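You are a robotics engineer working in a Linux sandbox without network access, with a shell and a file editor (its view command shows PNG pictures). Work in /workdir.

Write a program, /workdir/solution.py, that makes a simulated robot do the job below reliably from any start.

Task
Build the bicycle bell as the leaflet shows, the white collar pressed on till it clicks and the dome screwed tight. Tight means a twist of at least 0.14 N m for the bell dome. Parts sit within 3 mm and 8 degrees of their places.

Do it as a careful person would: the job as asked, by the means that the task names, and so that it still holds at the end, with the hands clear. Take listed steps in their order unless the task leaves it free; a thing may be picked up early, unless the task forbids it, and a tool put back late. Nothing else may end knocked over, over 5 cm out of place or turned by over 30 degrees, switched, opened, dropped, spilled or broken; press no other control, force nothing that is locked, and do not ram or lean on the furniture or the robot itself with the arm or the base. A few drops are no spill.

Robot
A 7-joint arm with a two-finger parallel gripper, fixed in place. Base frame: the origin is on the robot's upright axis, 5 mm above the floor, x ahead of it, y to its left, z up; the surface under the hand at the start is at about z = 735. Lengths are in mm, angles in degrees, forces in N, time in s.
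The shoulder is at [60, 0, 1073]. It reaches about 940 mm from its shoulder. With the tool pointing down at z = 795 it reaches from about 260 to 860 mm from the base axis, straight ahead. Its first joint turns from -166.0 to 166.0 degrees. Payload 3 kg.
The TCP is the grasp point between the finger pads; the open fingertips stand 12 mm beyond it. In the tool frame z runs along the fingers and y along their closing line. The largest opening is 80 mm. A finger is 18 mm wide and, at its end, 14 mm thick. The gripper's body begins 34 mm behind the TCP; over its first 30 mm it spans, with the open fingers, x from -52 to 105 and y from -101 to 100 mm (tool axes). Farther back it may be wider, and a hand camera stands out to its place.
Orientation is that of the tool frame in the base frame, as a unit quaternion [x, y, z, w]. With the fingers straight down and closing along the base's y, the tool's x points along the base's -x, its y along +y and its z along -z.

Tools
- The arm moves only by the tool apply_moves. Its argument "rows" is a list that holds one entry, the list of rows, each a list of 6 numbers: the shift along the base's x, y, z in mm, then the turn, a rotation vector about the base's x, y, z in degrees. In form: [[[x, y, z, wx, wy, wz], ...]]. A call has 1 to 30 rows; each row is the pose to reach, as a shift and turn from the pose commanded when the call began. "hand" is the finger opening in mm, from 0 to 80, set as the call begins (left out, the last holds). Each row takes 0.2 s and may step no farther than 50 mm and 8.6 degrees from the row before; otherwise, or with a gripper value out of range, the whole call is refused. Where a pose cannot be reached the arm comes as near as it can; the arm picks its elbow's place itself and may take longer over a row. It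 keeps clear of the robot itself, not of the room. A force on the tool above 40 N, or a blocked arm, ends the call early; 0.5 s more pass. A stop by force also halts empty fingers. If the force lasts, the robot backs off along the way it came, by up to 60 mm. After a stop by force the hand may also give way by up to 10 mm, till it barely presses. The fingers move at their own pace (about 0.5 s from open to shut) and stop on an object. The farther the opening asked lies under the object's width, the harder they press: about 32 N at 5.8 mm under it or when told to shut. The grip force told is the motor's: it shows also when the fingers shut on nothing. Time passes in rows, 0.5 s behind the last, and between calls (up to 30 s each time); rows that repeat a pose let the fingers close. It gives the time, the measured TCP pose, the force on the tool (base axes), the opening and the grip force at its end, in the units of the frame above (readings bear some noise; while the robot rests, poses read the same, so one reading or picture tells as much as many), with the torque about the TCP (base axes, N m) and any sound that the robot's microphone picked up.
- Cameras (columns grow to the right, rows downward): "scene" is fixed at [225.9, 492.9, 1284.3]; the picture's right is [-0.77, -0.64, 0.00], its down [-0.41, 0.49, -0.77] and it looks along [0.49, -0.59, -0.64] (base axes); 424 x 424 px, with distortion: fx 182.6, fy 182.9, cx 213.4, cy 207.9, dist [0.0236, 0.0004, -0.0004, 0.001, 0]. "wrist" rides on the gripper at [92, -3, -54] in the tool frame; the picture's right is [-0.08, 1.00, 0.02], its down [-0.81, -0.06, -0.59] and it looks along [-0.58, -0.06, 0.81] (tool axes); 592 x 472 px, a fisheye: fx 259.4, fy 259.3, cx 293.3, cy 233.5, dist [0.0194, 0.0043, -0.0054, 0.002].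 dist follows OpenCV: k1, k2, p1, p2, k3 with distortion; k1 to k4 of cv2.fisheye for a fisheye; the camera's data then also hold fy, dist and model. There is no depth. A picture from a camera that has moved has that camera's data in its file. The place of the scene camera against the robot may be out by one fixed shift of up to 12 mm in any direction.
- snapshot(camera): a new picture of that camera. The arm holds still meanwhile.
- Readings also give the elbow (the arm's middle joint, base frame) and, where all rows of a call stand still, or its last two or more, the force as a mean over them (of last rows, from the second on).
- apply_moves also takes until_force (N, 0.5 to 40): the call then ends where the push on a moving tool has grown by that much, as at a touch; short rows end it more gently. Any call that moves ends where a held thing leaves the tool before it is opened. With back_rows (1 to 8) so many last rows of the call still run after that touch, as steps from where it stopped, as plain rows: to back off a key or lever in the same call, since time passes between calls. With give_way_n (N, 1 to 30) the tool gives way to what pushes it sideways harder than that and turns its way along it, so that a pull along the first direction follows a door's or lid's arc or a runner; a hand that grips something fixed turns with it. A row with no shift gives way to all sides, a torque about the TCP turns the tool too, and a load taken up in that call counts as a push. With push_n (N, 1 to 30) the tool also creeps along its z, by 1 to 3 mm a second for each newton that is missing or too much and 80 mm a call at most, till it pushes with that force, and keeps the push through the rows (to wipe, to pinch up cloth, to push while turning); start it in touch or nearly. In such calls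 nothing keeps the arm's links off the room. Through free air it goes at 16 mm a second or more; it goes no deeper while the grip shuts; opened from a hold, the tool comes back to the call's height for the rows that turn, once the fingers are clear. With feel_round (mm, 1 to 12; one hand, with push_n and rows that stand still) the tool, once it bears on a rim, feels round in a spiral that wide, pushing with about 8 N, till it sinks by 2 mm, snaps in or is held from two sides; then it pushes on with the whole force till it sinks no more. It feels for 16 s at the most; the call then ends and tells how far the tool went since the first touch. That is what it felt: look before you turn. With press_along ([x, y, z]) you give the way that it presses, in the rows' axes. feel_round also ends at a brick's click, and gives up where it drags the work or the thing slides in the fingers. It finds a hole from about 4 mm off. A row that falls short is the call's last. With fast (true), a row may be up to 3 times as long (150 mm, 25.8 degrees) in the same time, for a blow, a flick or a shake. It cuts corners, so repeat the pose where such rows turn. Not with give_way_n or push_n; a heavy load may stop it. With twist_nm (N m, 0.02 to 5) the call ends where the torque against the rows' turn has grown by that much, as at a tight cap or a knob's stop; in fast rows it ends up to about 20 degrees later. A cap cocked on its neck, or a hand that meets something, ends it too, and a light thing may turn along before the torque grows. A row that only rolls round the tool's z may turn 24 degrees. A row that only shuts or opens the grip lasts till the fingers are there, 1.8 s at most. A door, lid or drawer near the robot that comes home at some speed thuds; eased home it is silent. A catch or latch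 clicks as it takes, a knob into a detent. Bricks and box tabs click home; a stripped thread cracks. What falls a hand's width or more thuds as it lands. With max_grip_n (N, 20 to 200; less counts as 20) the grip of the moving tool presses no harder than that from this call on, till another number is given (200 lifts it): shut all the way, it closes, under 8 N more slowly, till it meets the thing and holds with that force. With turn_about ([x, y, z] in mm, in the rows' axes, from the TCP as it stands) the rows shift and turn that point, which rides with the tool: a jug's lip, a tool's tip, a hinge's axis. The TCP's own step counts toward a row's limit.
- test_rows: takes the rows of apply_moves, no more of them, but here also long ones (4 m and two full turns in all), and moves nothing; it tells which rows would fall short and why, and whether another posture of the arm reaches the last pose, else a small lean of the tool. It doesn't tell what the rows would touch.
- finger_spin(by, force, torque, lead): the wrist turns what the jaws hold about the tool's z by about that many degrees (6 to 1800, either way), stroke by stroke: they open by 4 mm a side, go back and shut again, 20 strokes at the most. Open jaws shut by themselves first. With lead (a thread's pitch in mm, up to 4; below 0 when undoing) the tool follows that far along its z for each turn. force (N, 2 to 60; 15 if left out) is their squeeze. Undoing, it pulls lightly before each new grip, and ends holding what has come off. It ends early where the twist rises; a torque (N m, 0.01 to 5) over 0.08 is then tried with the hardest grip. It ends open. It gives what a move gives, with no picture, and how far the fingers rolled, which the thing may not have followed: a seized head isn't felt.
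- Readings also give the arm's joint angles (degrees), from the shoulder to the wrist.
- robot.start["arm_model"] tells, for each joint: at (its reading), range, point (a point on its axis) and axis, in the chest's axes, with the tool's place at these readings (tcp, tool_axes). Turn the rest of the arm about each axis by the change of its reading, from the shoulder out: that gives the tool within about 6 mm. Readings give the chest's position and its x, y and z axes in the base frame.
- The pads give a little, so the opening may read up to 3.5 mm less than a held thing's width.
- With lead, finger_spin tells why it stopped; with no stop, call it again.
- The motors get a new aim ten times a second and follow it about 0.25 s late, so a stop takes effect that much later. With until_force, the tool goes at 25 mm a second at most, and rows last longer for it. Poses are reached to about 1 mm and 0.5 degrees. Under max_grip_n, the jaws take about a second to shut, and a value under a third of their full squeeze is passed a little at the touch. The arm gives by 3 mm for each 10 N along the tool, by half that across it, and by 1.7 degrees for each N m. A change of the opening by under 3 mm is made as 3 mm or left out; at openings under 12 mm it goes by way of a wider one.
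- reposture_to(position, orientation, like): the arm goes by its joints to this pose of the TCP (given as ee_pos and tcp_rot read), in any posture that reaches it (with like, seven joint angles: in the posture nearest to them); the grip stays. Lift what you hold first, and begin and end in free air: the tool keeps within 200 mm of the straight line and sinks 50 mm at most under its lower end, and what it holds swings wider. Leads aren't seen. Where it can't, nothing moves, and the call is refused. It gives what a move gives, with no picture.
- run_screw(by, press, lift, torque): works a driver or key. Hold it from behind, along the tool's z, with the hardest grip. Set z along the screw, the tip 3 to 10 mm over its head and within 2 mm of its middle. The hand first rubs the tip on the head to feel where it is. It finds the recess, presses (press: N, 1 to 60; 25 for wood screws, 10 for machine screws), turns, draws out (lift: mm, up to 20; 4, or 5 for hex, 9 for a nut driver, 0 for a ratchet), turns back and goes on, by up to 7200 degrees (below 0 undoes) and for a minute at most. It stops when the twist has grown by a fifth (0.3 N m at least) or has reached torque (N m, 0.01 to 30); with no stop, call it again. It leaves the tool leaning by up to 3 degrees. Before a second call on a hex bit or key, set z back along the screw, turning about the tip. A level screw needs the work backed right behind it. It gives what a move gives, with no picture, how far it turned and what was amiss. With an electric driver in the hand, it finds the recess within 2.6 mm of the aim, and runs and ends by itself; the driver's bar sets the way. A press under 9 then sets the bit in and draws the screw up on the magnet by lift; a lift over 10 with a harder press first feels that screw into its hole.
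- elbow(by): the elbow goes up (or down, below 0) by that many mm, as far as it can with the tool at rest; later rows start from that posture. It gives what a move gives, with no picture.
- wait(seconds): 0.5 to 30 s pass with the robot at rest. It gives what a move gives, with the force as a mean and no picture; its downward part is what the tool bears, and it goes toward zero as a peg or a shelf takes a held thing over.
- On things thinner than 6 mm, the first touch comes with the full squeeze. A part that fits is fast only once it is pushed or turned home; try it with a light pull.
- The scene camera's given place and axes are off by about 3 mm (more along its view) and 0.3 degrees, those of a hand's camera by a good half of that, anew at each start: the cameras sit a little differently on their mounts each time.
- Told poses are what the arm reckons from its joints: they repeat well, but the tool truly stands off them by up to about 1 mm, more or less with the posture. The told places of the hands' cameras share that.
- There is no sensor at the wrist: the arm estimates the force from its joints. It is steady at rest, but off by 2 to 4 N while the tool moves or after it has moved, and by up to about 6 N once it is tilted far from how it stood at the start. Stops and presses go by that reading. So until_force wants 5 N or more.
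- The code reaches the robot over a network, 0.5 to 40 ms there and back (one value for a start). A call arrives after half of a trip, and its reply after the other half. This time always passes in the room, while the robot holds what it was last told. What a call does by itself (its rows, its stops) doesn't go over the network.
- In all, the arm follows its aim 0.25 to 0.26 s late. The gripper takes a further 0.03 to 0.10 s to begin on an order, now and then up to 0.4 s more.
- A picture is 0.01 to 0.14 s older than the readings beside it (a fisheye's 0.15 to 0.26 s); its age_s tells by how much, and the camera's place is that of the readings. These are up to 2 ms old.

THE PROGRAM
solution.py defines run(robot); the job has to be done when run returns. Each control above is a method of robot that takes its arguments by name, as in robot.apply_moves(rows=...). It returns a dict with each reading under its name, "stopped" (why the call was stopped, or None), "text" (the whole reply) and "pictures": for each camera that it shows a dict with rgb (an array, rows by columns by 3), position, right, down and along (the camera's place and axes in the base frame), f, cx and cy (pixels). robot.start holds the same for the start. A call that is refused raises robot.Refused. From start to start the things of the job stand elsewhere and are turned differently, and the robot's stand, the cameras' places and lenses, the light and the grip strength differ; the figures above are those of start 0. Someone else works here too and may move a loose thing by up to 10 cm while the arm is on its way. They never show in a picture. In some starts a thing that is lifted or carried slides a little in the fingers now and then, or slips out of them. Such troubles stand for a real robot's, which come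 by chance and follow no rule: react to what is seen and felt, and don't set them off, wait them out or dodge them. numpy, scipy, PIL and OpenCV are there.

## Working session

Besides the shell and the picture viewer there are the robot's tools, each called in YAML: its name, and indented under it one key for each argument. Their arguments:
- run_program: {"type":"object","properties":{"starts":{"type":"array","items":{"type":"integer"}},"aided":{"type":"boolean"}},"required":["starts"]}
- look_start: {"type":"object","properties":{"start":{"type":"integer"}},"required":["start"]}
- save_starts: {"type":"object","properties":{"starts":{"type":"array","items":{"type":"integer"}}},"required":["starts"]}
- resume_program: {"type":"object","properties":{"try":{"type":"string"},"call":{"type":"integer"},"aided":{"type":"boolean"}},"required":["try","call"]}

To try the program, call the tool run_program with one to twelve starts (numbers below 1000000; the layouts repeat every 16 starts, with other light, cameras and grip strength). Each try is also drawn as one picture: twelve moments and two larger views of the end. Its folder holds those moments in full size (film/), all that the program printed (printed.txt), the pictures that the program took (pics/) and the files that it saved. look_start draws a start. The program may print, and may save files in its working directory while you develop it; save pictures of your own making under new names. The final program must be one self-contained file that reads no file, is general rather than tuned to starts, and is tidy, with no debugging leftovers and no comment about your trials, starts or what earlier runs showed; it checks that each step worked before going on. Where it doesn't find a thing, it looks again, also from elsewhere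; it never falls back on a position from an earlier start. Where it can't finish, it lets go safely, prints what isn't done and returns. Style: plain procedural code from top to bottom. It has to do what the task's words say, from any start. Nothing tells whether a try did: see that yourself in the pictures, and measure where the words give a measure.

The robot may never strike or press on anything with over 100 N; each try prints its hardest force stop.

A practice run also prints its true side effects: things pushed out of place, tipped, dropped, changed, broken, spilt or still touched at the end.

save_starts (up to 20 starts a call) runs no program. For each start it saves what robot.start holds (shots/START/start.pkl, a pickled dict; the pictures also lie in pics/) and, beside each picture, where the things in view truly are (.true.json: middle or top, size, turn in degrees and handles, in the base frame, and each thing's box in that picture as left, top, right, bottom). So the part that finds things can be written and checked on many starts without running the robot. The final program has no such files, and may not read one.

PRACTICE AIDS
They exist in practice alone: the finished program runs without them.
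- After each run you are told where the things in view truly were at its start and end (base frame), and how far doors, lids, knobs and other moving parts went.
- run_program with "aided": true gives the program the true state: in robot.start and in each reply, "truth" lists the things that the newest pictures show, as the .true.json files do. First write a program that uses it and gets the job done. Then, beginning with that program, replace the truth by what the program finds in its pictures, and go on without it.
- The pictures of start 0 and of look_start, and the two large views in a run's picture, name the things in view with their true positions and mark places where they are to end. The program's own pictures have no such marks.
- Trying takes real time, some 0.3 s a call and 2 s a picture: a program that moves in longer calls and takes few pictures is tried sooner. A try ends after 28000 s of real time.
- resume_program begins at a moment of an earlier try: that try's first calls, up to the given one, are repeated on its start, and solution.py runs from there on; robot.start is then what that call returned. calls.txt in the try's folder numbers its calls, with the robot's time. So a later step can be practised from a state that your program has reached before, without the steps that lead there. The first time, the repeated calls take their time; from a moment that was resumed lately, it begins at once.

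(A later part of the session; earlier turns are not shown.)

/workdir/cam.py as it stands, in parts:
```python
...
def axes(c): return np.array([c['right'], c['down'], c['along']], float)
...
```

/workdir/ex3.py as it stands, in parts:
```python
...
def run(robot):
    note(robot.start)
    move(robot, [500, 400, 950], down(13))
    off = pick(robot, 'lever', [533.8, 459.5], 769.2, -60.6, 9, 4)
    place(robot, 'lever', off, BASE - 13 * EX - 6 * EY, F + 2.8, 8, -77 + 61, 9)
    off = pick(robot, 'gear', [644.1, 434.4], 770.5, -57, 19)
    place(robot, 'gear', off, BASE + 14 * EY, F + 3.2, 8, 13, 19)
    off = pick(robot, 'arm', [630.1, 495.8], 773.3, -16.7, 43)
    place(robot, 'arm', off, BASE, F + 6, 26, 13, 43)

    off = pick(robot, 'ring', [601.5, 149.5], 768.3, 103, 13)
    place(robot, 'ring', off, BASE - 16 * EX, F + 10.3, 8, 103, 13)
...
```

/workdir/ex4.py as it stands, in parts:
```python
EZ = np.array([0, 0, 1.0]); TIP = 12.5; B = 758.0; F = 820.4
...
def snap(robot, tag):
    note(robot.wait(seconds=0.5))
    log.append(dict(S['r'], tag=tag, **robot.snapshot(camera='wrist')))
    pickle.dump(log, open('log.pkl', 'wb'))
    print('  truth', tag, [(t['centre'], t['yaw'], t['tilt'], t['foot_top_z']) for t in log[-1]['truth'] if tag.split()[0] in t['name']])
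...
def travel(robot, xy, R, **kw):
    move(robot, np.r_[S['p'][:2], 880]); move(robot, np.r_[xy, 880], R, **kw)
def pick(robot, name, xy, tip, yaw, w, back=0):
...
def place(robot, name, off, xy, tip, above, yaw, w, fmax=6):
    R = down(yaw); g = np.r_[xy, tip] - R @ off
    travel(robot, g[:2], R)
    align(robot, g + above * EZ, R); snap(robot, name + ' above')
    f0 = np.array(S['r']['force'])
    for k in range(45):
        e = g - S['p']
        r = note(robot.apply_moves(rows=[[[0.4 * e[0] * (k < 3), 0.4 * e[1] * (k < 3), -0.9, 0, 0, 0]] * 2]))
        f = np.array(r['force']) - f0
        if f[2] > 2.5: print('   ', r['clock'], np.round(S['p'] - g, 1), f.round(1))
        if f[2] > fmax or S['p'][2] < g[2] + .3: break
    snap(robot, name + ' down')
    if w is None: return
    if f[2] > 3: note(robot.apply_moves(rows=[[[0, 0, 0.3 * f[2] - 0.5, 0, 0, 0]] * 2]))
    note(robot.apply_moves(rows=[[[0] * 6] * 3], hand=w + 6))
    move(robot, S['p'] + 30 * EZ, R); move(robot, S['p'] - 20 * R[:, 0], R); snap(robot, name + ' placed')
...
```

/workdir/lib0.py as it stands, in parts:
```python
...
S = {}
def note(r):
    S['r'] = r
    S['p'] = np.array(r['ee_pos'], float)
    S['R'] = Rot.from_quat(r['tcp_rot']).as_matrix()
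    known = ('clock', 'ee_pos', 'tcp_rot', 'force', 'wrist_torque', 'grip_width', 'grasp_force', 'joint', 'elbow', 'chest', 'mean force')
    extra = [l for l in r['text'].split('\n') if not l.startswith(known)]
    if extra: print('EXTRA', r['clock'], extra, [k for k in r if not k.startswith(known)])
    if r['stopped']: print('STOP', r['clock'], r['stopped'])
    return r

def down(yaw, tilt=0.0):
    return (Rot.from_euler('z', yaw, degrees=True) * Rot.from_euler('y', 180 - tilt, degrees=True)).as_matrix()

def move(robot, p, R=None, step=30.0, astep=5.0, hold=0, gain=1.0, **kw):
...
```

run_program:
  starts: [11]
  aided: true

```text
start 11: the program ran to its end; ended at 513 s after 376 calls; force stops 0; side effects: none; picture: runs/013_start11/film.png
truly, at the start (base frame, mm): thumb lever middle [532.0, 466.0, 772.0], turned -122.0 degrees; gear wheel middle [644.0, 434.0, 770.0], turned -78.0 degrees; striker arm middle [631.0, 495.0, 775.0], turned -107.0 degrees; bell dome middle [732.0, 149.0, 769.0], turned -141.0 degrees; bell stand middle [629.0, 322.0, 802.0], turned -77.0 degrees; bell kit board middle [619.0, 320.0, 770.0], turned -77.0 degrees
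truly, at the end (base frame, mm): thumb lever middle [533.0, 466.0, 772.0], turned -122.0 degrees; gear wheel middle [645.0, 434.0, 770.0], turned -78.0 degrees; striker ring middle [590.0, 204.0, 770.0], turned -86.0 degrees; striker ring middle [602.0, 149.0, 770.0], turned 112.0 degrees; retaining collar middle [684.0, 244.0, 762.0], turned 14.0 degrees; bell dome middle [629.0, 323.0, 836.0], turned -174.0 degrees; bell stand middle [629.0, 323.0, 802.0], turned -77.0 degrees; bell kit board middle [620.0, 320.0, 770.0], turned -77.0 degrees; bell leaflet middle [866.0, 314.0, 879.0], turned -76.0 degrees
  0.2 12.6] [-5.3 -2.5 23.3]
    99.9 [ 0.7  0.2 12.6] [-6.1 -2.9 25.2]
    100.8 [ 0.8  0.2 12.6] [-6.9 -3.4 27.2]
    101.8 [ 0.8  0.3 12.6] [-6.7 -3.4 27.1]
    102.7 [ 0.8  0.3 12.6] [-7.6 -3.8 29. ]
  truth collar down [([684.0, 244.0, 762.0], 14.0, 0, [758.0, 765.0])]
  truth collar placed [([684.0, 244.0, 762.0], 14.0, 0, [758.0, 765.0])]
dome gripped 57.0 27.1 [-0.4, 0.0, -0.9] [-0.3, -0.4, 0.0, 0.13, -0.39, -0.02]
  truth dome above [([628.0, 322.0, 850.0], 146.0, 0, [838.0, 861.0])]
    144.0 [ 0.2 -0.   9.9] [-0.6  0.7  4.2]
  truth dome down [([629.0, 323.0, 840.0], 147.0, 0, [828.0, 851.0])]
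0 [0.1, 0.23, 0.34, 0.33, 0.46, 0.23, 0.38, 0.42, 0.07, 0.24, 0.39] open 0.27 [0.  0.2 9.8] 4.1 [(47.0, 828.0), (-77.0, 758.0)]
1 [0.24, 0.2, 0.21, 0.33, 0.24, 0.31, 0.15, 0.26, 0.19, 0.1, 0.16] open 0.15 [0.  0.3 9.8] 2.4 [(-54.0, 828.0), (-77.0, 758.0)]
2 [0.03, 0.18, 0.21, 0.1, 0.2, 0.31, 0.23, 0.09, 0.13, 0.12, 0.28] open 0.26 [-0.1  0.5  9.3] 2.3 [(-153.0, 828.0), (-77.0, 758.0)]
3 [0.28, 0.08, 0.16, 0.26, 0.26, 0.04, 0.13, 0.18, 0.43, 0.12, 0.26] open 0.3 [ 0.3 -0.3  8.7] 2.9 [(106.0, 828.0), (-77.0, 758.0)]
4 [0.33, 0.17, 0.31, 0.42, 0.15, 0.11, 0.26, 0.48, 0.25, 0.27, 0.26] open 0.38 [0.  0.6 8.3] 3.9 [(6.0, 827.0), (-77.0, 758.0)]
5 [0.18, 0.25, 0.22, 0.25, -0.01, 0.25, 0.26, 0.06, 0.29, 0.25, 0.18] open 0.25 [0.2 0.3 8.3] 3.0 [(-94.0, 827.0), (-77.0, 758.0)]
6 [0.15, 0.13, 0.24, 0.12, 0.11, 0.26, 0.12, -0.02, 0.16, 0.34, 0.2] open 0.21 [0.3 0.3 8. ] 2.8 [(166.0, 827.0), (-77.0, 758.0)]
7 [0.04, 0.13, 0.14, 0.2, 0.27, 0.26, 0.26, 0.12, 0.29, 0.19, 0.35] open 0.2 [0.3 0.  8.3] 3.1 [(66.0, 827.0), (-77.0, 758.0)]
8 [0.09, 0.2, 0.31, 0.18, 0.02, 0.31, 0.14, 0.29, 0.16, 0.22, 0.1] open 0.26 [0.  0.7 8.2] 2.6 [(-34.0, 826.0), (-77.0, 758.0)]
9 [0.14, 0.18, 0.08, 0.2, 0.13, 0.19, 0.18, 0.2, 0.19, 0.31, 0.01] open 0.13 [0.1 0.2 8. ] 2.4 [(-134.0, 826.0), (-77.0, 758.0)]
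10 [0.16, 0.1, -0.04, 0.11, 0.24, 0.08, 0.24, 0.3, 0.22, 0.1, 0.07] open 0.18 [0.3 0.1 8.1] 3.5 [(126.0, 826.0), (-77.0, 758.0)]
11 [0.2, 0.15, 0.27, 0.34, -0.05, 0.12, 0.15, 0.31, 0.17, 0.23, 0.12] open 0.28 [0.2 0.2 7.8] 2.8 [(26.0, 826.0), (-77.0, 758.0)]
12 [0.18, 0.24, 0.16, 0.16, 0.18, 0.32, 0.2, 0.18, -0.11, 0.25, 0.12] open 0.18 [0.2 0.3 7.6] 3.7 [(-74.0, 826.0), (-77.0, 758.0)]
13 [0.04, 0.25, 0.15, 0.02, 0.08, 0.06, 0.12, 0.14, 0.26, 0.17, 0.23] open 0.34 [0.4 0.2 7.5] 2.5 [(-174.0, 825.0), (-77.0, 758.0)]
  truth dome placed [([629.0, 323.0, 836.0], -174.0, 0, [825.0, 848.0])]
```

```bash
cd /workdir; head -c -1900 runs/013_start11/printed.txt | sed -n '/collar gripped/,$p'
```

```text
collar gripped 10.6 26.2 [0.7, -0.2, 1.9] [-0.1, 0.2, 0.1, 0.18, -0.37, -0.01]
27.2
EXTRA 79.3 ['heard: thud', 'stopped in row 3: the held thing left the tool; the commanded pose is now the measured one'] ['stopped', 'text', 'heard', 'stopped in row 3', 'truth', 'pictures']
STOP 79.3 stopped in row 3: the held thing left the tool; the commanded pose is now the measured one
  truth collar above [([684.0, 244.0, 762.0], 14.0, 0, [758.0, 765.0])]
    88.1 [ 0.1 -0.  12.6] [-0.6  0.7  3.8]
    89.0 [ 0.1  0.1 12.6] [-1.4  0.4  5.7]
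    89.9 [ 0.2  0.1 12.6] [-1.9 -0.1  7.4]
    90.8 [ 0.4  0.2 12.6] [-2.5 -0.4  9.2]
    91.8 [ 0.6  0.1 12.6] [-3.2 -0.8 11. ]
    92.7 [ 0.7  0.1 12.6] [-3.1 -0.8 11. ]
    93.6 [ 0.7  0.2 12.6] [-2.4 -1.8 12.5]
    94.5 [ 0.7  0.2 12.6] [-3.1 -2.2 14.5]
    95.4 [ 0.7  0.2 12.6] [-2.3 -0.7 15.8]
    96.3 [ 0.7  0.2 12.6] [-3.1 -1.2 17.6]
    97.2 [ 0.7  0.2 12.6] [-3.8 -1.6 19.6]
    98.1 [ 0.7  0.2 12.6] [-4.5 -2.1 21.5]
    99.0 [ 0.7  0.2 12.6] [-5.3 -2.5 23.3]
    99.9 [ 0.7  0.2 12.6] [-6.1 -2.9 25.2]
    100.8 [ 0.8  0.2 12.6] [-6.9 -3.4 27.2]
    101.8 [ 0.8  0.3 12.6] [-6.7 -3.4 27.1]
    102.7 [ 0.8  0.3 12.6] [-7.6 -3.8 29. ]
  truth collar down [([684.0, 244.0, 762.0], 14.0, 0, [758.0, 765.0])]
  truth collar placed [([684.0, 244.0, 762.0], 14.0, 0, [758.0, 765.0])]
dome gripped 57.0 27.1 [-0.4, 0.0, -0.9] [-0.3, -0.4, 0.0, 0.13, -0.39, -0.02]
  truth dome above [([628.0, 322.0, 850.0], 146.0, 0, [838.0, 861.0])]
    144.0 [ 0.2 -0.   9.9] [-0.6  0.7  4.2]
  truth dome down [([629.0, 323.0, 840.0], 147.0, 0, [828.
```

```bash
cd /workdir; python - <<'E'
s=open('ex3.py').read()
s=s[:s.index("    off = pick(robot, 'lever'")]+'''
    global BASE, F
    move(robot, [600, 315, 990], down(13))
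    T = {t['name'].split()[-1]: t for t in robot.snapshot(camera='wrist')['truth']}
    B = np.mean([T['stand']['foot_top_z'][0], T['stand']['foot_top_z'][1] - 86.6, T['collar']['centre'][2] - 13.6, T['dome']['centre'][2] - 11]); F = B + 62.4
    BASE = np.array(T['stand']['centre'][:2])
    off = pick(robot, 'collar', T['collar']['centre'][:2], B + 12.5, 118, 12)
    def tr(*n):
        t = robot.snapshot(camera='wrist')['truth']
        return [(k['yaw'], k['tilt'], np.round(np.array(k['centre']) - S['p'], 1).tolist(), k['foot_top_z'][0] - B) for k in t if k['name'].split()[-1] in n]
    for k in range(3):
        note(robot.wait(seconds=3)); print(tr('collar'))
    travel(robot, BASE, down(103))
    if S['r']['grip_width'] > 5:
        place(robot, 'collar', off, BASE, F + 11.5, 17, 103, 12, 28)
    off = pick(robot, 'dome', T['dome']['centre'][:2], B + 2, 103, 58)
    for k in range(3):
        note(robot.wait(seconds=3)); print(tr('dome'))
    place(robot, 'dome', off, BASE, F + 3, 20, 28, None, 4)
    for k in range(3):
        r = note(robot.finger_spin(by=[360, 1800, 360][k], lead=0.8, torque=0.2))
        print(r['wrist_torque'], r['joint angles'][6], r['grip_width'], tr('dome', 'stand'))
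    move(robot, S['p'] + 50 * EZ); snap(robot, 'dome placed')
'''
s=s.replace("if f[2] > 2.5: print('   ', r['clock'], np.round(S['p'] - g, 1), f.round(1))","if f[2] > 2.5: print((S['p'] - g)[2].round(1), f[2].round(1), end='; ')")
open('ex4.py','w').write(s)
s=open('lib0.py').read()
s=s.replace(", [k for k in r if not k.startswith(known)])",")")
open('lib0.py','w').write(s)
E
cat lib0.py ex4.py > solution.py
```

```text
(no output)
```

run_program:
  starts: [27,43]
  aided: true

```text
start 27: the program ran to its end; ended at 239 s after 108 calls; force stops 0; side effects: none; picture: runs/014_start27/film.png
truly, at the start (base frame, mm): thumb lever middle [532.0, 466.0, 769.0], turned -122.0 degrees; gear wheel middle [644.0, 434.0, 767.0], turned -78.0 degrees; striker arm middle [631.0, 495.0, 772.0], turned -107.0 degrees; striker ring middle [589.0, 204.0, 767.0], turned -86.0 degrees; striker ring middle [602.0, 149.0, 767.0], turned 112.0 degrees; retaining collar middle [690.0, 234.0, 768.0], turned 13.0 degrees; bell dome middle [732.0, 149.0, 766.0], turned -141.0 degrees; folded blue t-shirt middle [654.0, -151.0, 795.0], turned -77.0 degrees; folded blue t-shirt middle [655.0, -150.0, 774.0], turned -76.0 degrees; folded blue t-shirt middle [660.0, -157.0, 753.0], turned -79.0 degrees
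truly, at the end (base frame, mm): thumb lever middle [532.0, 466.0, 769.0], turned -122.0 degrees; gear wheel middle [645.0, 434.0, 767.0], turned -78.0 degrees; striker arm middle [631.0, 495.0, 772.0], turned -107.0 degrees; striker ring middle [589.0, 204.0, 767.0], turned -86.0 degrees; striker ring middle [602.0, 149.0, 767.0], turned 112.0 degrees; bell dome middle [629.0, 322.0, 833.0], turned 154.0 degrees; bell stand middle [629.0, 322.0, 798.0], turned -77.0 degrees; bell kit board middle [619.0, 320.0, 767.0], turned -77.0 degrees; bell leaflet middle [866.0, 314.0, 875.0], turned -76.0 degrees
collar gripped 10.6 31.1 [0.0, -1.1, -0.6] [0.2, 0.1, 0.3, -0.06, -0.1, 0.31]
[(12.0, 0, [-0.6, 0.2, -11.5], np.float64(24.299999999999955))]
[(12.0, 0, [-0.5, 0.2, -11.5], np.float64(24.299999999999955))]
[(12.0, 0, [-0.5, 0.2, -11.5], np.float64(24.299999999999955))]
  truth collar above [([629.0, 322.0, 847.0], -3.0, 0, [843.0, 850.0])]
4.6 2.6; 2.0 3.8; 2.0 5.7; 2.0 7.5; 1.9 9.5; 1.9 10.9; 1.9 13.0; 1.8 15.0; 1.8 17.0; 1.8 16.9; 1.7 18.9; EXTRA 68.1 ['heard: snap']
0.8 18.9; 0.7 20.7; 0.0 21.7;   truth collar down [([629.0, 323.0, 831.0], -4.0, 0, [827.0, 834.0])]
  truth collar placed [([629.0, 323.0, 831.0], -4.0, 0, [827.0, 834.0])]
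dome gripped 56.9 31.0 [-0.3, -0.8, -0.8] [0.0, -0.3, -0.2, 0.41, -0.03, 0.07]
[(-141.0, 1, [0.2, 0.2, -3.5], np.float64(15.299999999999955))]
[(-141.0, 1, [0.2, 0.2, -3.5], np.float64(15.299999999999955))]
[(-141.0, 1, [0.2, 0.3, -3.5], np.float64(15.299999999999955))]
  truth dome above [([628.0, 322.0, 844.0], 147.0, 3, [832.0, 857.0])]
11.6 4.4;   truth dome down [([629.0, 322.0, 836.0], 147.0, 0, [825.0, 847.0])]
EXTRA 153.1 ['fingers rolled: 360.0', 'strokes: 4']
[0.21, -0.06, -0.03] 3.7 71.8 [(147.0, 0, [-0.3, -0.3, -8.0], np.float64(69.29999999999995)), (-77.0, 0, [-0.3, -0.3, -45.0], np.float64(0.2999999999999545))]
EXTRA 214.6 ['fingers rolled: 1030.0', 'strokes: 7']
[0.18, -0.02, -0.08] 118.7 71.8 [(-162.0, 0, [0.0, -0.8, -7.6], np.float64(67.29999999999995)), (-77.0, 0, [0.0, -0.8, -42.6], np.float64(0.2999999999999545))]
EXTRA 236.0 ['fingers rolled: 32.0', 'strokes: 2', 'stopped: the twist at the wrist rose to the torque asked for']
STOP 236.0 the twist at the wrist rose to the torque asked for
[0.06, 0.08, -0.05] -56.6 71.8 [(154.0, 0, [0.1, -0.1, -6.9], np.float64(67.29999999999995)), (-77.0, 0, [0.1, -0.1, -41.9], np.float64(0.2999999999999545))]
  truth dome placed [([629.0, 322.0, 833.0], 154.0, 0, [822.0, 844.0])]

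start 43: the program ran to its end; ended at 245 s after 115 calls; force stops 0; side effects: none; picture: runs/014_start43/film.png
truly, at the start (base frame, mm): thumb lever middle [532.0, 466.0, 760.0], turned -122.0 degrees; gear wheel middle [644.0, 434.0, 758.0], turned -78.0 degrees; striker arm middle [631.0, 495.0, 763.0], turned -107.0 degrees; bell dome middle [732.0, 149.0, 757.0], turned -141.0 degrees
truly, at the end (base frame, mm): thumb lever middle [532.0, 466.0, 760.0], turned -122.0 degrees; gear wheel middle [645.0, 434.0, 758.0], turned -78.0 degrees; striker arm middle [631.0, 495.0, 763.0], turned -107.0 degrees; striker ring middle [589.0, 204.0, 758.0], turned -86.0 degrees; striker ring middle [602.0, 149.0, 758.0], turned 112.0 degrees; bell dome middle [628.0, 323.0, 825.0], turned 151.0 degrees; bell stand middle [628.0, 323.0, 790.0], turned -77.0 degrees; bell kit board middle [619.0, 320.0, 758.0], turned -77.0 degrees; bell leaflet middle [866.0, 314.0, 867.0], turned -76.0 degrees
collar gripped 10.9 24.7 [-1.0, -2.6, -2.2] [0.1, 0.0, 0.1, 0.26, -0.02, -0.26]
[(13.0, 0, [0.0, -0.5, -10.9], np.float64(24.799999999999955))]
[(13.0, 0, [0.0, -0.5, -10.9], np.float64(24.799999999999955))]
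[(13.0, 0, [0.0, -0.5, -10.9], np.float64(24.799999999999955))]
  truth collar above [([629.0, 322.0, 838.0], -2.0, 0, [834.0, 842.0])]
6.3 2.6; 2.4 4.1; 2.4 4.8; 2.4 6.8; 2.3 8.8; 2.3 10.3; 2.3 12.2; 2.3 14.3; 2.2 16.1; 2.2 15.9; 2.2 17.7; 2.2 19.7; 1.0 19.6; 0.3 19.5; 0.2 20.6;   truth collar down [([629.0, 322.0, 823.0], -2.0, 0, [820.0, 827.0])]
  truth collar placed [([629.0, 322.0, 823.0], -2.0, 0, [820.0, 827.0])]
dome gripped 56.9 27.6 [-1.5, 0.6, -1.7] [0.0, -0.2, 0.1, 0.11, -0.23, -0.02]
[(-141.0, 0, [-0.4, -0.1, -3.0], np.float64(14.799999999999955))]
[(-141.0, 0, [-0.4, -0.1, -3.0], np.float64(14.799999999999955))]
[(-141.0, 0, [-0.4, -0.1, -3.0], np.float64(14.799999999999955))]
  truth dome above [([628.0, 322.0, 841.0], 144.0, 0, [830.0, 852.0])]
7.2 3.7; 7.2 5.8;   truth dome down [([628.0, 323.0, 828.0], 144.0, 0, [817.0, 839.0])]
EXTRA 159.3 ['fingers rolled: 360.0', 'strokes: 4']
[-0.13, -0.1, 0.11] 0.4 72.0 [(144.0, 0, [-0.9, 0.6, -3.9], np.float64(69.79999999999995)), (-77.0, 0, [-0.9, 0.6, -40.9], np.float64(-0.20000000000004547))]
EXTRA 220.6 ['fingers rolled: 1030.0', 'strokes: 7']
[-0.25, 0.02, 0.13] 118.8 72.0 [(-166.0, 0, [-0.7, 0.8, -4.9], np.float64(66.79999999999995)), (-77.0, 0, [-0.7, 0.8, -39.9], np.float64(-0.20000000000004547))]
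EXTRA 241.9 ['fingers rolled: 31.0', 'strokes: 2', 'stopped: the twist at the wrist rose to the torque asked for']
STOP 241.9 the twist at the wrist rose to the torque asked for
[0.09, -0.17, 0.09] -56.2 71.8 [(151.0, 0, [-0.7, 0.8, -5.0], np.float64(66.79999999999995)), (-77.0, 0, [-0.7, 0.8, -40.0], np.float64(-0.20000000000004547))]
  truth dome placed [([628.0, 323.0, 825.0], 151.0, 0, [813.0, 836.0])]
```

```bash
cd /workdir
python - <<'E'
s=open('ex4.py').read()
a=s.index("    off = pick(robot, 'collar'"); b=s.index("    def tr(*n)"); c=s.index("    for k in range(3):\n        note(robot.wait(seconds=3)); print(tr('collar'))")
s=s[:a]+s[b:c]+'''
    off = pick(robot, 'dome', T['dome']['centre'][:2], B + 2, 103, 58)
    place(robot, 'dome', off, BASE, F + 3, 20, 28, None, 4)
    for stroke in range(14):
        r = note(robot.apply_moves(rows=[[[0, 0, 0, 0, 0, -a] for a in (15, 38, 61, 84, 99)]]))
        z = S['p'][2]
        note(robot.apply_moves(rows=[[[0] * 6]], hand=68))
        move(robot, np.r_[BASE, z], down(28), astep=5.4 , hold=2)
        note(robot.apply_moves(rows=[[[0] * 6]], hand=0, max_grip_n=200))
        note(robot.apply_moves(rows=[[[0, 0, -1.0, 0, 0, 0]]]))
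    for k in range(26):
        r = note(robot.apply_moves(rows=[[[0, 0, 0, 0, 0, -4]] * 1]))
        t = [r['wrist_torque'][2]] + [note(robot.wait(seconds=0.5))['wrist_torque'][2] for i in range(3)]
        q = robot.snapshot(camera='wrist'); a = q['pictures']['wrist']['right']
        print(28 - 4 * k - 4, round(np.degrees(np.arctan2(-a[0], a[1])) - (24 - 4 * k), 1), t, [k['yaw'] for k in q['truth'] if k['name'] in ('bell dome', 'bell stand')])
    note(robot.apply_moves(rows=[[[0] * 6]], hand=68))
    print([note(robot.wait(seconds=0.5))['wrist_torque'][2] for i in range(3)])
    move(robot, S['p'] + 50 * EZ)
'''
open('ex5.py','w').write(s)
E
cat lib0.py ex5.py > solution.py
```

```text
(no output)
```

run_program:
  starts: [43]
  aided: true

```text
start 43: the program ran to its end; ended at 293 s after 243 calls; force stops 0; side effects: none; picture: runs/015_start43/film.png
truly, at the start (base frame, mm): thumb lever middle [532.0, 466.0, 760.0], turned -122.0 degrees; gear wheel middle [644.0, 434.0, 758.0], turned -78.0 degrees; striker arm middle [631.0, 495.0, 763.0], turned -107.0 degrees; bell dome middle [732.0, 149.0, 757.0], turned -141.0 degrees
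truly, at the end (base frame, mm): thumb lever middle [533.0, 467.0, 760.0], turned -122.0 degrees; gear wheel middle [645.0, 434.0, 758.0], turned -78.0 degrees; striker arm middle [631.0, 496.0, 763.0], turned -107.0 degrees; striker ring middle [589.0, 204.0, 758.0], turned -86.0 degrees; striker ring middle [602.0, 150.0, 758.0], turned 112.0 degrees; retaining collar middle [690.0, 234.0, 760.0], turned 13.0 degrees; bell dome middle [627.0, 329.0, 824.0], turned 125.0 degrees; bell stand middle [627.0, 329.0, 790.0], turned -96.0 degrees; bell kit board middle [619.0, 321.0, 758.0], turned -77.0 degrees; bell leaflet middle [866.0, 314.0, 867.0], turned -76.0 degrees
dome gripped 56.9 28.0 [0.1, -1.6, -1.7] [0.0, 0.0, 0.0, -0.14, -0.18, 0.32]
  truth dome above [([627.0, 322.0, 840.0], 143.0, 0, [829.0, 852.0])]
7.1 4.2;   truth dome down [([628.0, 322.0, 828.0], 144.0, 0, [817.0, 839.0])]
24 3.9 [0.06, 0.06, 0.06, 0.07] [-169.0, -77.0]
20 3.9 [0.09, 0.08, 0.07, 0.08] [-173.0, -77.0]
16 3.9 [0.0, -0.01, 0.0, 0.0] [-177.0, -77.0]
12 4.1 [-0.01, 0.0, -0.01, -0.01] [179.0, -77.0]
8 3.9 [0.02, 0.01, 0.03, 0.02] [175.0, -77.0]
4 3.9 [0.03, 0.03, 0.03, 0.03] [171.0, -77.0]
0 3.8 [0.15, 0.13, 0.15, 0.14] [167.0, -77.0]
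-4 4.0 [0.23, 0.23, 0.22, 0.23] [163.0, -77.0]
-8 4.1 [0.24, 0.21, 0.22, 0.21] [159.0, -77.0]
-12 4.1 [0.19, 0.2, 0.21, 0.21] [155.0, -77.0]
-16 4.0 [0.32, 0.28, 0.31, 0.28] [151.0, -77.0]
-20 4.2 [0.26, 0.26, 0.28, 0.27] [147.0, -77.0]
-24 4.5 [0.6, 0.49, 0.51, 0.42] [143.0, -77.0]
-28 4.8 [0.67, 0.61, 0.57, 0.52] [142.0, -79.0]
-32 4.6 [0.62, 0.62, 0.65, 0.6] [142.0, -79.0]
-36 4.8 [0.68, 0.64, 0.64, 0.63] [142.0, -79.0]
-40 4.9 [0.64, 0.7, 0.56, 0.6] [141.0, -79.0]
-44 4.5 [0.39, 0.42, 0.41, 0.35] [141.0, -80.0]
-48 4.8 [0.59, 0.59, 0.48, 0.55] [140.0, -80.0]
-52 4.5 [0.68, 0.66, 0.49, 0.45] [138.0, -83.0]
-56 4.6 [0.68, 0.52, 0.57, 0.47] [134.0, -87.0]
-60 4.6 [0.69, 0.7, 0.62, 0.55] [131.0, -90.0]
-64 4.6 [0.67, 0.7, 0.52, 0.46] [129.0, -92.0]
-68 4.9 [0.55, 0.53, 0.47, 0.48] [128.0, -93.0]
-72 4.6 [0.57, 0.52, 0.46, 0.36] [126.0, -95.0]
-76 5.0 [0.75, 0.73, 0.74, 0.55] [125.0, -96.0]
[0.0, 0.01, 0.0]
```

```bash
cd /workdir
mkdir -p src; cat > src/10_head.py <<'E'
"""Builds the bicycle bell: lever, gear, striker arm, two rings, collar, dome.

Things are found by fitting the edges of simple solid models to wrist pictures.
Poses are 4 x 4 matrices in the base frame; lengths are in mm, angles in degrees.
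"""
import itertools

import cv2
import numpy as np
from scipy.optimize import least_squares
from scipy.spatial import ConvexHull
from scipy.spatial.transform import Rotation

UP = np.array([0.0, 0.0, 1.0])


class GiveUp(Exception):
    """The job can't be carried on."""


# ---------------------------------------------------------------- poses

def shift(x=0.0, y=0.0, z=0.0):
    pose = np.eye(4)
    pose[:3, 3] = x, y, z
    return pose


def turn(x=0.0, y=0.0, z=0.0):
    pose = np.eye(4)
    pose[:3, :3] = cv2.Rodrigues(np.radians([float(x), float(y), float(z)]))[0]
    return pose


def nudged(pose, by=(0, 0, 0), about=(0, 0, 0)):
    """The pose shifted along, and turned on the spot about, the base axes."""
    result = turn(*about) @ pose
    result[:3, 3] = pose[:3, 3] + by
    return result


def apply(pose, points):
    return np.asarray(points, float) @ pose[:3, :3].T + pose[:3, 3]


def inverse(pose):
    return np.linalg.inv(pose)


def bearing(vector):
    return np.degrees(np.arctan2(vector[1], vector[0]))


def wrap(angle, period=360.0):
    return (angle + period / 2) % period - period / 2


def tilt_of(pose):
    return np.degrees(np.arccos(np.clip(pose[2, 2], -1, 1)))


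E
cat > src/20_models.py <<'E'
# ---------------------------------------------------------------- solid models

def polar(radius, angles):
    angles = np.radians(angles)
    return radius * np.stack([np.cos(angles), np.sin(angles)], -1)


def prism(outline, low, high):
    return np.array([(x, y, z) for x, y in outline for z in (low, high)], float)


def box(xs, ys, zs):
    return np.array(list(itertools.product(xs, ys, zs)), float)


def lathe(profile, at=(0, 0), sides=24):
    """A round body about an upright axis, from (radius, height) pairs."""
    angles = np.arange(sides) * 360 / sides
    return np.array([(x, y, z) for radius, z in profile
                     for x, y in polar(radius / np.cos(np.pi / sides), angles) + at])


def solid(pieces, circles=(), spacing=1.0):
    """Samples the edges of a union of convex pieces.

    circles are the mouths of holes: (radius, height, +1 on top or -1 beneath).
    """
    hulls = [ConvexHull(piece) for piece in pieces]
    planes = [np.unique(hull.equations.round(5), axis=0) for hull in hulls]
    samples = []
    for index, hull in enumerate(hulls):
        rows = []
        for face, others in enumerate(hull.neighbors):
            for corner, other in enumerate(others):
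                one, two = hull.equations[[face, other], :3]
                if other > face and one @ two < 0.9999:
                    a, b = hull.points[np.delete(hull.simplices[face], corner)]
                    length = np.linalg.norm(b - a)
                    count = max(1, round(length / spacing))
                    rows += [(a + (b - a) * (i + 0.5) / count, (b - a) / length, one, two) for i in range(count)]
        rows = np.array(rows)
        for other, side in itertools.product(planes[:index] + planes[index + 1:], (0.2, -0.2)):
            beside = rows[:, 0] + side * (rows[:, 2] - rows[:, 3])
            rows = rows[(beside @ other[:, :3].T + other[:, 3]).max(1) > 0]
        samples.append(rows)
    for radius, height, side in circles:
        samples.append(np.array([((radius * c, radius * s, height), (-s, c, 0), side * UP, np.zeros(3))
                                 for c, s in polar(1, np.arange(0, 360, 20))]))
    return {"edges": np.vstack(samples), "planes": planes, "corners": np.vstack(pieces)}


# The stand and the board have their origin on the board's top face, x along the bar, y toward the leaflet.
FLOOR = 62.4            # the dish's floor above the board
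RIM = FLOOR + 4.0
PIN_TOP = FLOOR + 6.6
POST_TOP = FLOOR + 24.2
LEVER_PIN = (-13.0, -6.0)
GEAR_PIN = (0.0, 14.0)
ARM_PIN = 16.0

DISH = solid(
    [lathe([(27.5, FLOOR - 2), (27.5, FLOOR)], sides=48),
     lathe([(2.5, FLOOR), (2.5, POST_TOP - 1.5), (1.3, POST_TOP)], sides=16)]
    + [lathe([(1.8, FLOOR), (1.8, PIN_TOP - 1.5), (0.8, PIN_TOP)], pin, 12) for pin in (LEVER_PIN, GEAR_PIN)]
    + [prism([*polar(26.0, [a, a + 8]), *polar(27.55, [a, a + 8])], FLOOR, RIM) for a in range(238, 566, 8)],
    spacing=2.0)
PLATE = solid([box((-60, 60), (-42, 42), (0, 20))], spacing=3.0)
BOARD = solid([box((-230, 230), (-120, 120), (-0.1, 0))], spacing=6.0)

# A part has its origin at the lower end of its bore.
LEVER = solid([lathe([(4.5, 0), (4.5, 6)]), box((-29, 0), (-3.5, 3.5), (0, 2.4)),
               box((-31, -28.5), (-7, 7), (0, 12)), prism([(0, -2), (0, 2), *polar(19.5, [-6, 6, 18, 30])], 0, 2.4)],
              [(2.3, 6, 1), (2.3, 0, -1)])
GEAR = solid([lathe([(9.7, 3), (9.7, 6.2)], sides=48), lathe([(3.7, 0), (3.7, 3)])], [(2.1, 6.2, 1), (2.1, 0, -1)])
ARM = solid([box((-21.5, 21.5), (-4.9, 4.9), (8, 10)), lathe([(6, 8), (6, 10)]), lathe([(4.7, 0), (4.7, 8)])]
            + [lathe([(1.6, 10), (1.6, 14.8), (0.7, 16)], (x, 0), 10) for x in (-ARM_PIN, ARM_PIN)],
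            [(2.7, 10, 1), (2.7, 0, -1)])
RING = solid([lathe([(6.5, 0), (6.5, 4)], sides=40)], [(2.3, 4, 1), (2.3, 0, -1)])
COLLAR = solid([lathe([(6, 0), (6, 7)], sides=40)], [(2.6, 7, 1), (2.6, 0, -1)])
DOME = solid([lathe([(29, 0), (29, 7.5), (28.3, 10), (26.8, 13.3), (24.8, 16), (21.5, 18.8), (16, 21), (8, 22.2)],
                    sides=72)], spacing=3.0)


E
cat > src/30_vision.py <<'E'
# ---------------------------------------------------------------- pictures

def make_view(picture):
    """A wrist picture with its told camera pose and a map of its edges' directions."""
    told = np.eye(4)
    told[:3] = np.transpose([picture[key] for key in ("right", "down", "along", "position")])
    rgb = np.asarray(picture["rgb"], np.float32)
    tone = cv2.GaussianBlur(16 * np.sqrt(rgb + 8), (0, 0), 0.7)
    gx, gy = (cv2.Sobel(tone, cv2.CV_32F, dx, 1 - dx) / 8 for dx in (1, 0))
    xx, xy, yy = (gx * gx).sum(2), (gx * gy).sum(2), (gy * gy).sum(2)
    grain = np.dstack([xx - yy, 2 * xy]) / (xx + yy + 25)[..., None]
    return {"told": told, "pose": told, "rgb": rgb, "tone": tone, "grain": grain,
            "focal": np.array([picture["f"], picture["fy"]]), "centre": np.array([picture["cx"], picture["cy"]]),
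            "dist": np.r_[np.asarray(picture["dist"])[::-1], 1.0]}


def project(view, points):
    local = (points - view["pose"][:3, 3]) @ view["pose"][:3, :3]
    radius = np.hypot(local[..., 0], local[..., 1]) + 1e-9
    angle = np.arctan2(radius, local[..., 2])
    scale = angle * np.polyval(view["dist"], angle * angle) / radius
    return local[..., :2] * scale[..., None] * view["focal"] + view["centre"]


def sample(image, pixels, how=cv2.INTER_LINEAR):
    return cv2.remap(image, pixels.astype(np.float32), None, how)


def hidden(points, eye, model, pose):
    """Which of the points the model hides from the eye."""
    points, eye = apply(inverse(pose), points), apply(inverse(pose), eye)
    result = np.zeros(len(points), bool)
    for planes in model["planes"]:
        height = points @ planes[:, :3].T + planes[:, 3] + 0.1
        slope = (eye - points) @ planes[:, :3].T + 1e-12
        cut = -height / slope
        result |= np.where(slope < 0, cut, 0).max(1, initial=0) < np.where(slope > 0, cut, 1).min(1, initial=1)
    return result


def seen_edges(view, model, pose, screens=()):
    """The model's edge samples that show in the view, past the (model, pose) screens."""
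    eye = view["pose"][:3, 3]
    edges = model["edges"]
    facing = np.einsum("nkc,nc->nk", edges[:, 2:], apply(inverse(pose), eye) - edges[:, 0]) > 0
    sharp = (edges[:, 2] * edges[:, 3]).sum(1) < 0.65
    edges = edges[(facing[:, 0] != facing[:, 1]) | (facing.all(1) & sharp)]
    for screen in [(model, pose), *screens]:
        edges = edges[~hidden(apply(pose, edges[:, 0]), eye, *screen)]
    pixels = project(view, apply(pose, edges[:, 0]))
    inside = ((pixels > 3) & (pixels < np.array(view["rgb"].shape[1::-1]) - 4)).all(1)
    return edges[inside & (np.linalg.norm(pixels - view["centre"], axis=1) < 285)]


def trace(view, edges, pose):
    """Where edge samples lie in the picture, and their normals there."""
    pixels = project(view, apply(pose, edges[:, 0]))
    along = project(view, apply(pose, edges[:, 0] + 0.1 * edges[:, 1])) - pixels
    along /= np.linalg.norm(along, axis=1, keepdims=True) + 1e-9
    return pixels, along[:, ::-1] * [1, -1]


def match(view, model, pose, shifts=np.zeros((1, 3)), screens=()):
    """For each shift of the pose, how well the model's edges lie on the picture's: 1 at best, 0 by chance."""
    edges = seen_edges(view, model, pose, screens)
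    if len(edges) < 12:
        return np.zeros(len(shifts))
    nx, ny = trace(view, edges, pose)[1].T
    grain = sample(view["grain"], project(view, apply(pose, edges[:, 0]) + shifts[:, None]))
    return (grain[..., 0] * (nx * nx - ny * ny) + grain[..., 1] * 2 * nx * ny).mean(1)


def grid(reach, step, heights=(0,)):
    steps = np.arange(-round(reach / step), round(reach / step) + 1) * step
    return box(steps, steps, heights)


def search(views, model, poses, shifts, screens=()):
    """The best of the poses at the best of the shifts, as (score, pose)."""
    scores = np.array([sum(match(view, model, pose, shifts, screens) for view in views) for pose in poses])
    which, where = np.unravel_index(scores.argmax(), scores.shape)
    return scores.max() / len(views), nudged(poses[which], shifts[where])


def snap_edges(view, model, pose, reach, screens=()):
    """Pairs the model's edge samples with the picture's edges within reach pixels."""
    edges = seen_edges(view, model, pose, screens)
    if not len(edges):
        return edges[:, 0], np.zeros((0, 2)), np.zeros((0, 2))
    pixels, normals = trace(view, edges, pose)
    steps = np.arange(-reach - 1, reach + 1.01, 0.25)
    profile = sample(view["tone"], pixels[:, None] + steps[:, None] * normals[:, None], cv2.INTER_CUBIC)
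    slope = np.linalg.norm(profile[:, 6:] - profile[:, :-6], axis=2)
    before, here, after, steps = slope[:, :-2], slope[:, 1:-1], slope[:, 2:], steps[4:-4]
    merit = (here >= before) * (here > after) * here / (here + 12) * np.exp(-(steps / reach) ** 2)
    offsets = steps + 0.125 * (before - after) / np.minimum(before - 2 * here + after, -1e-6)
    best = np.arange(len(edges)), merit.argmax(1)
    found = pixels + np.clip(offsets[best], -reach, reach)[:, None] * normals
    return edges[:, 0], found, normals * merit[best][:, None]


def misfit(view, pose, pairs):
    points, found, normals = pairs
    return ((project(view, apply(pose, points)) - found) * normals).sum(1)


def refine(views, model, pose, freedom, screens=(), reaches=(3, 2, 1.5)):
    """Fits the pose to the pictures; freedom is how far it may be off in x, y, z and about them."""
    freedom, change = np.array(freedom, float), np.zeros(6)

    def posed(change):
        return nudged(pose, *np.split(change * freedom, 2))

    for reach in reaches:
        pairs = [snap_edges(view, model, posed(change), reach, screens) for view in views]
        change = least_squares(
            lambda c: np.concatenate([0.5 * c] + [misfit(v, posed(c), p) for v, p in zip(views, pairs)]),
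            change, loss="soft_l1", f_scale=0.3, max_nfev=12).x
    score = np.mean([match(view, model, posed(change), screens=screens) for view in views])
    return score, posed(change)


def blueness(rgb):
    return np.clip(((rgb[..., 2] - rgb[..., 0]) / (rgb[..., 2] + rgb[..., 0] + 20) - 0.03) / 0.08, 0, 1)


def find_board(view, height):
    """The blue board's pose in a wide view, as (score, pose)."""
    cell = 6.0
    steps = np.arange(-110, 111) * cell
    ground = box(steps, steps, [0]).reshape(len(steps), -1, 3) + [*view["pose"][:2, 3], height]
    blue = blueness(sample(view["rgb"], project(view, ground)))
    best = (-1, None)
    for yaw in range(0, 180, 3):
        x, y = np.abs(apply(turn(z=-yaw), grid(300, cell))[:, :2].T.reshape(2, 101, 101))
        inner, outer = (x < 230) & (y < 120), (x < 260) & (y < 150)
        scores = cv2.filter2D(blue, -1, inner / inner.sum() - (outer & ~inner) / (outer & ~inner).sum(),
                              borderType=cv2.BORDER_CONSTANT)
        if scores.max() > best[0]:
            middle = ground.reshape(-1, 3)[scores.argmax()]
            facing = bearing(middle) - 90
            best = scores.max(), shift(*middle) @ turn(z=facing + wrap(yaw - facing, 180))
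    score, pose = refine([view], BOARD, best[1], (30, 30, 30, 0, 0, 5), reaches=(10, 7, 4, 2))
    return min(score, best[0]), pose


E
cat > eng.py <<'E'
import glob, pickle, json, time
for _f in sorted(glob.glob('/workdir/src/[0-8]*.py')): exec(compile(open(_f).read(), _f, 'exec'))
np.set_printoptions(suppress=True, precision=2, linewidth=170)
from cam import tile, save
def show(view, items, centre=None, half=40, size=300, screens=(), text='', gamma=.75):
    centre = items[0][1][:3,3] if centre is None else np.array(centre,float)
    u, v = np.round(project(view, centre)); s = size / 2 / half
    M = np.array([[1 / s, 0, u - half - .5 + .5 / s], [0, 1 / s, v - half - .5 + .5 / s]])
    im = cv2.warpAffine((255*(view['rgb']/255)**gamma).astype(np.uint8), M, (size, size), flags=cv2.INTER_CUBIC | cv2.WARP_INVERSE_MAP)
    for (m, p), col in zip(items, itertools.cycle([(0,255,0),(255,0,255),(255,255,0),(0,255,255)])):
        for q in (project(view, apply(p, seen_edges(view, m, p, screens)[:, 0])) - [u - half - .5, v - half - .5]) * s - .5:
            cv2.circle(im, tuple(np.round(q).astype(int)), 0 if s<2 else 1, col, -1)
    cv2.putText(im, text, (3, 14), 0, .45, (255, 255, 0), 1)
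    return im
def P4(p): return np.r_[p[:3,3], bearing(p[:,0])].round(2)
E
python - <<'E'
from eng import *
for i in range(16):
    s=pickle.load(open(f'shots/{i}/start.pkl','rb')); v=make_view(s['pictures']['wrist'])
    t=time.time(); sc,p=find_board(v,750); 
    T={t['name'].split()[-1]:t for t in json.load(open(f'shots/{i}/pics/000_wrist.true.json'))['things']}
    print(i,round(sc,2),P4(p),round(time.time()-t,2),T['dome']['foot_top_z'],T['dome']['tilt'],apply(inverse(p),T['dome']['centre']).round(),apply(inverse(p),T['lever']['centre']).round(), T.get('board',{}).get('centre'))
print({n:len(globals()[n]['edges']) for n in 'DISH LEVER GEAR ARM RING DOME'.split()})
E
```

```text
0 0.73 [ 730.92   82.27  743.11 -102.02] 0.36 [747.0, 770.0] 0 [208.  80.  15.] [-161.  -56.   18.] None
1 0.55 [713.78 269.66 758.02 -48.93] 0.35 [747.0, 769.0] 0 [169.  20.  -0.] [-180.  -28.    3.] None
2 0.78 [673.12 368.45 740.79 -82.21] 0.34 [742.0, 764.0] 0 [179.  -1.  12.] [-173.  -53.   15.] [674.0, 367.0, 754.0]
3 0.78 [637.62 392.27 746.73 -83.21] 0.34 [750.0, 772.0] 0 [186.  -6.  14.] [-164.  -55.   17.] None
4 0.8 [692.77 153.44 755.56 -92.51] 0.36 [758.0, 780.0] 0 [174.  54.  13.] [-166.  -60.   16.] [692.0, 153.0, 769.0]
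5 0.76 [573.56 514.22 749.95 -45.72] 0.34 [746.0, 768.0] 0 [153.  23.   7.] [-162.  -50.   10.] None
6 0.63 [678.52 320.4  749.21 -78.49] 0.33 [748.0, 771.0] 0 [203.  88.  10.] [-156.  -75.   13.] None
7 0.7 [754.68 135.23 753.55 -95.44] 0.34 [759.0, 781.0] 0 [204.   5.  16.] [-162.  -55.   19.] None
8 0.84 [572.87 470.62 745.97 -46.18] 0.34 [747.0, 769.0] 0 [173.   3.  12.] [-167.  -45.   15.] [574.0, 470.0, 759.0]
9 0.72 [489.29 537.35 760.78 -41.93] 0.46 [761.0, 783.0] 0 [185.  -4.  11.] [-162.  -49.   14.] None
10 0.65 [ 739.77   45.99  761.71 -102.52] 0.53 [762.0, 784.0] 0 [149.  61.  11.] [-144.  -40.   14.] None
11 0.78 [617.48 320.12 751.93 -77.17] 0.38 [758.0, 780.0] 0 [192.  74.  17.] [-161.  -51.   20.] [619.0, 320.0, 770.0]
12 0.66 [ 715.87  104.53  760.12 -101.63] 0.37 [760.0, 783.0] 0 [229.  83.  12.] [-150.  -42.   14.] [719.0, 104.0, 772.0]
13 0.8 [691.8  164.26 752.19 -91.75] 0.37 [750.0, 772.0] 0 [158.  71.   9.] [-151.  -45.   12.] None
14 0.74 [663.07 338.29 746.86 -82.71] 0.34 [747.0, 769.0] 0 [153.  69.  11.] [-156.  -60.   14.] [665.0, 340.0, 759.0]
15 0.82 [686.7  267.19 755.09 -83.95] 0.35 [758.0, 780.0] 0 [170.  46.  14.] [-142.  -53.   17.] None
{'DISH': 694, 'LEVER': 491, 'GEAR': 372, 'ARM': 684, 'RING': 276, 'DOME': 1152}
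```

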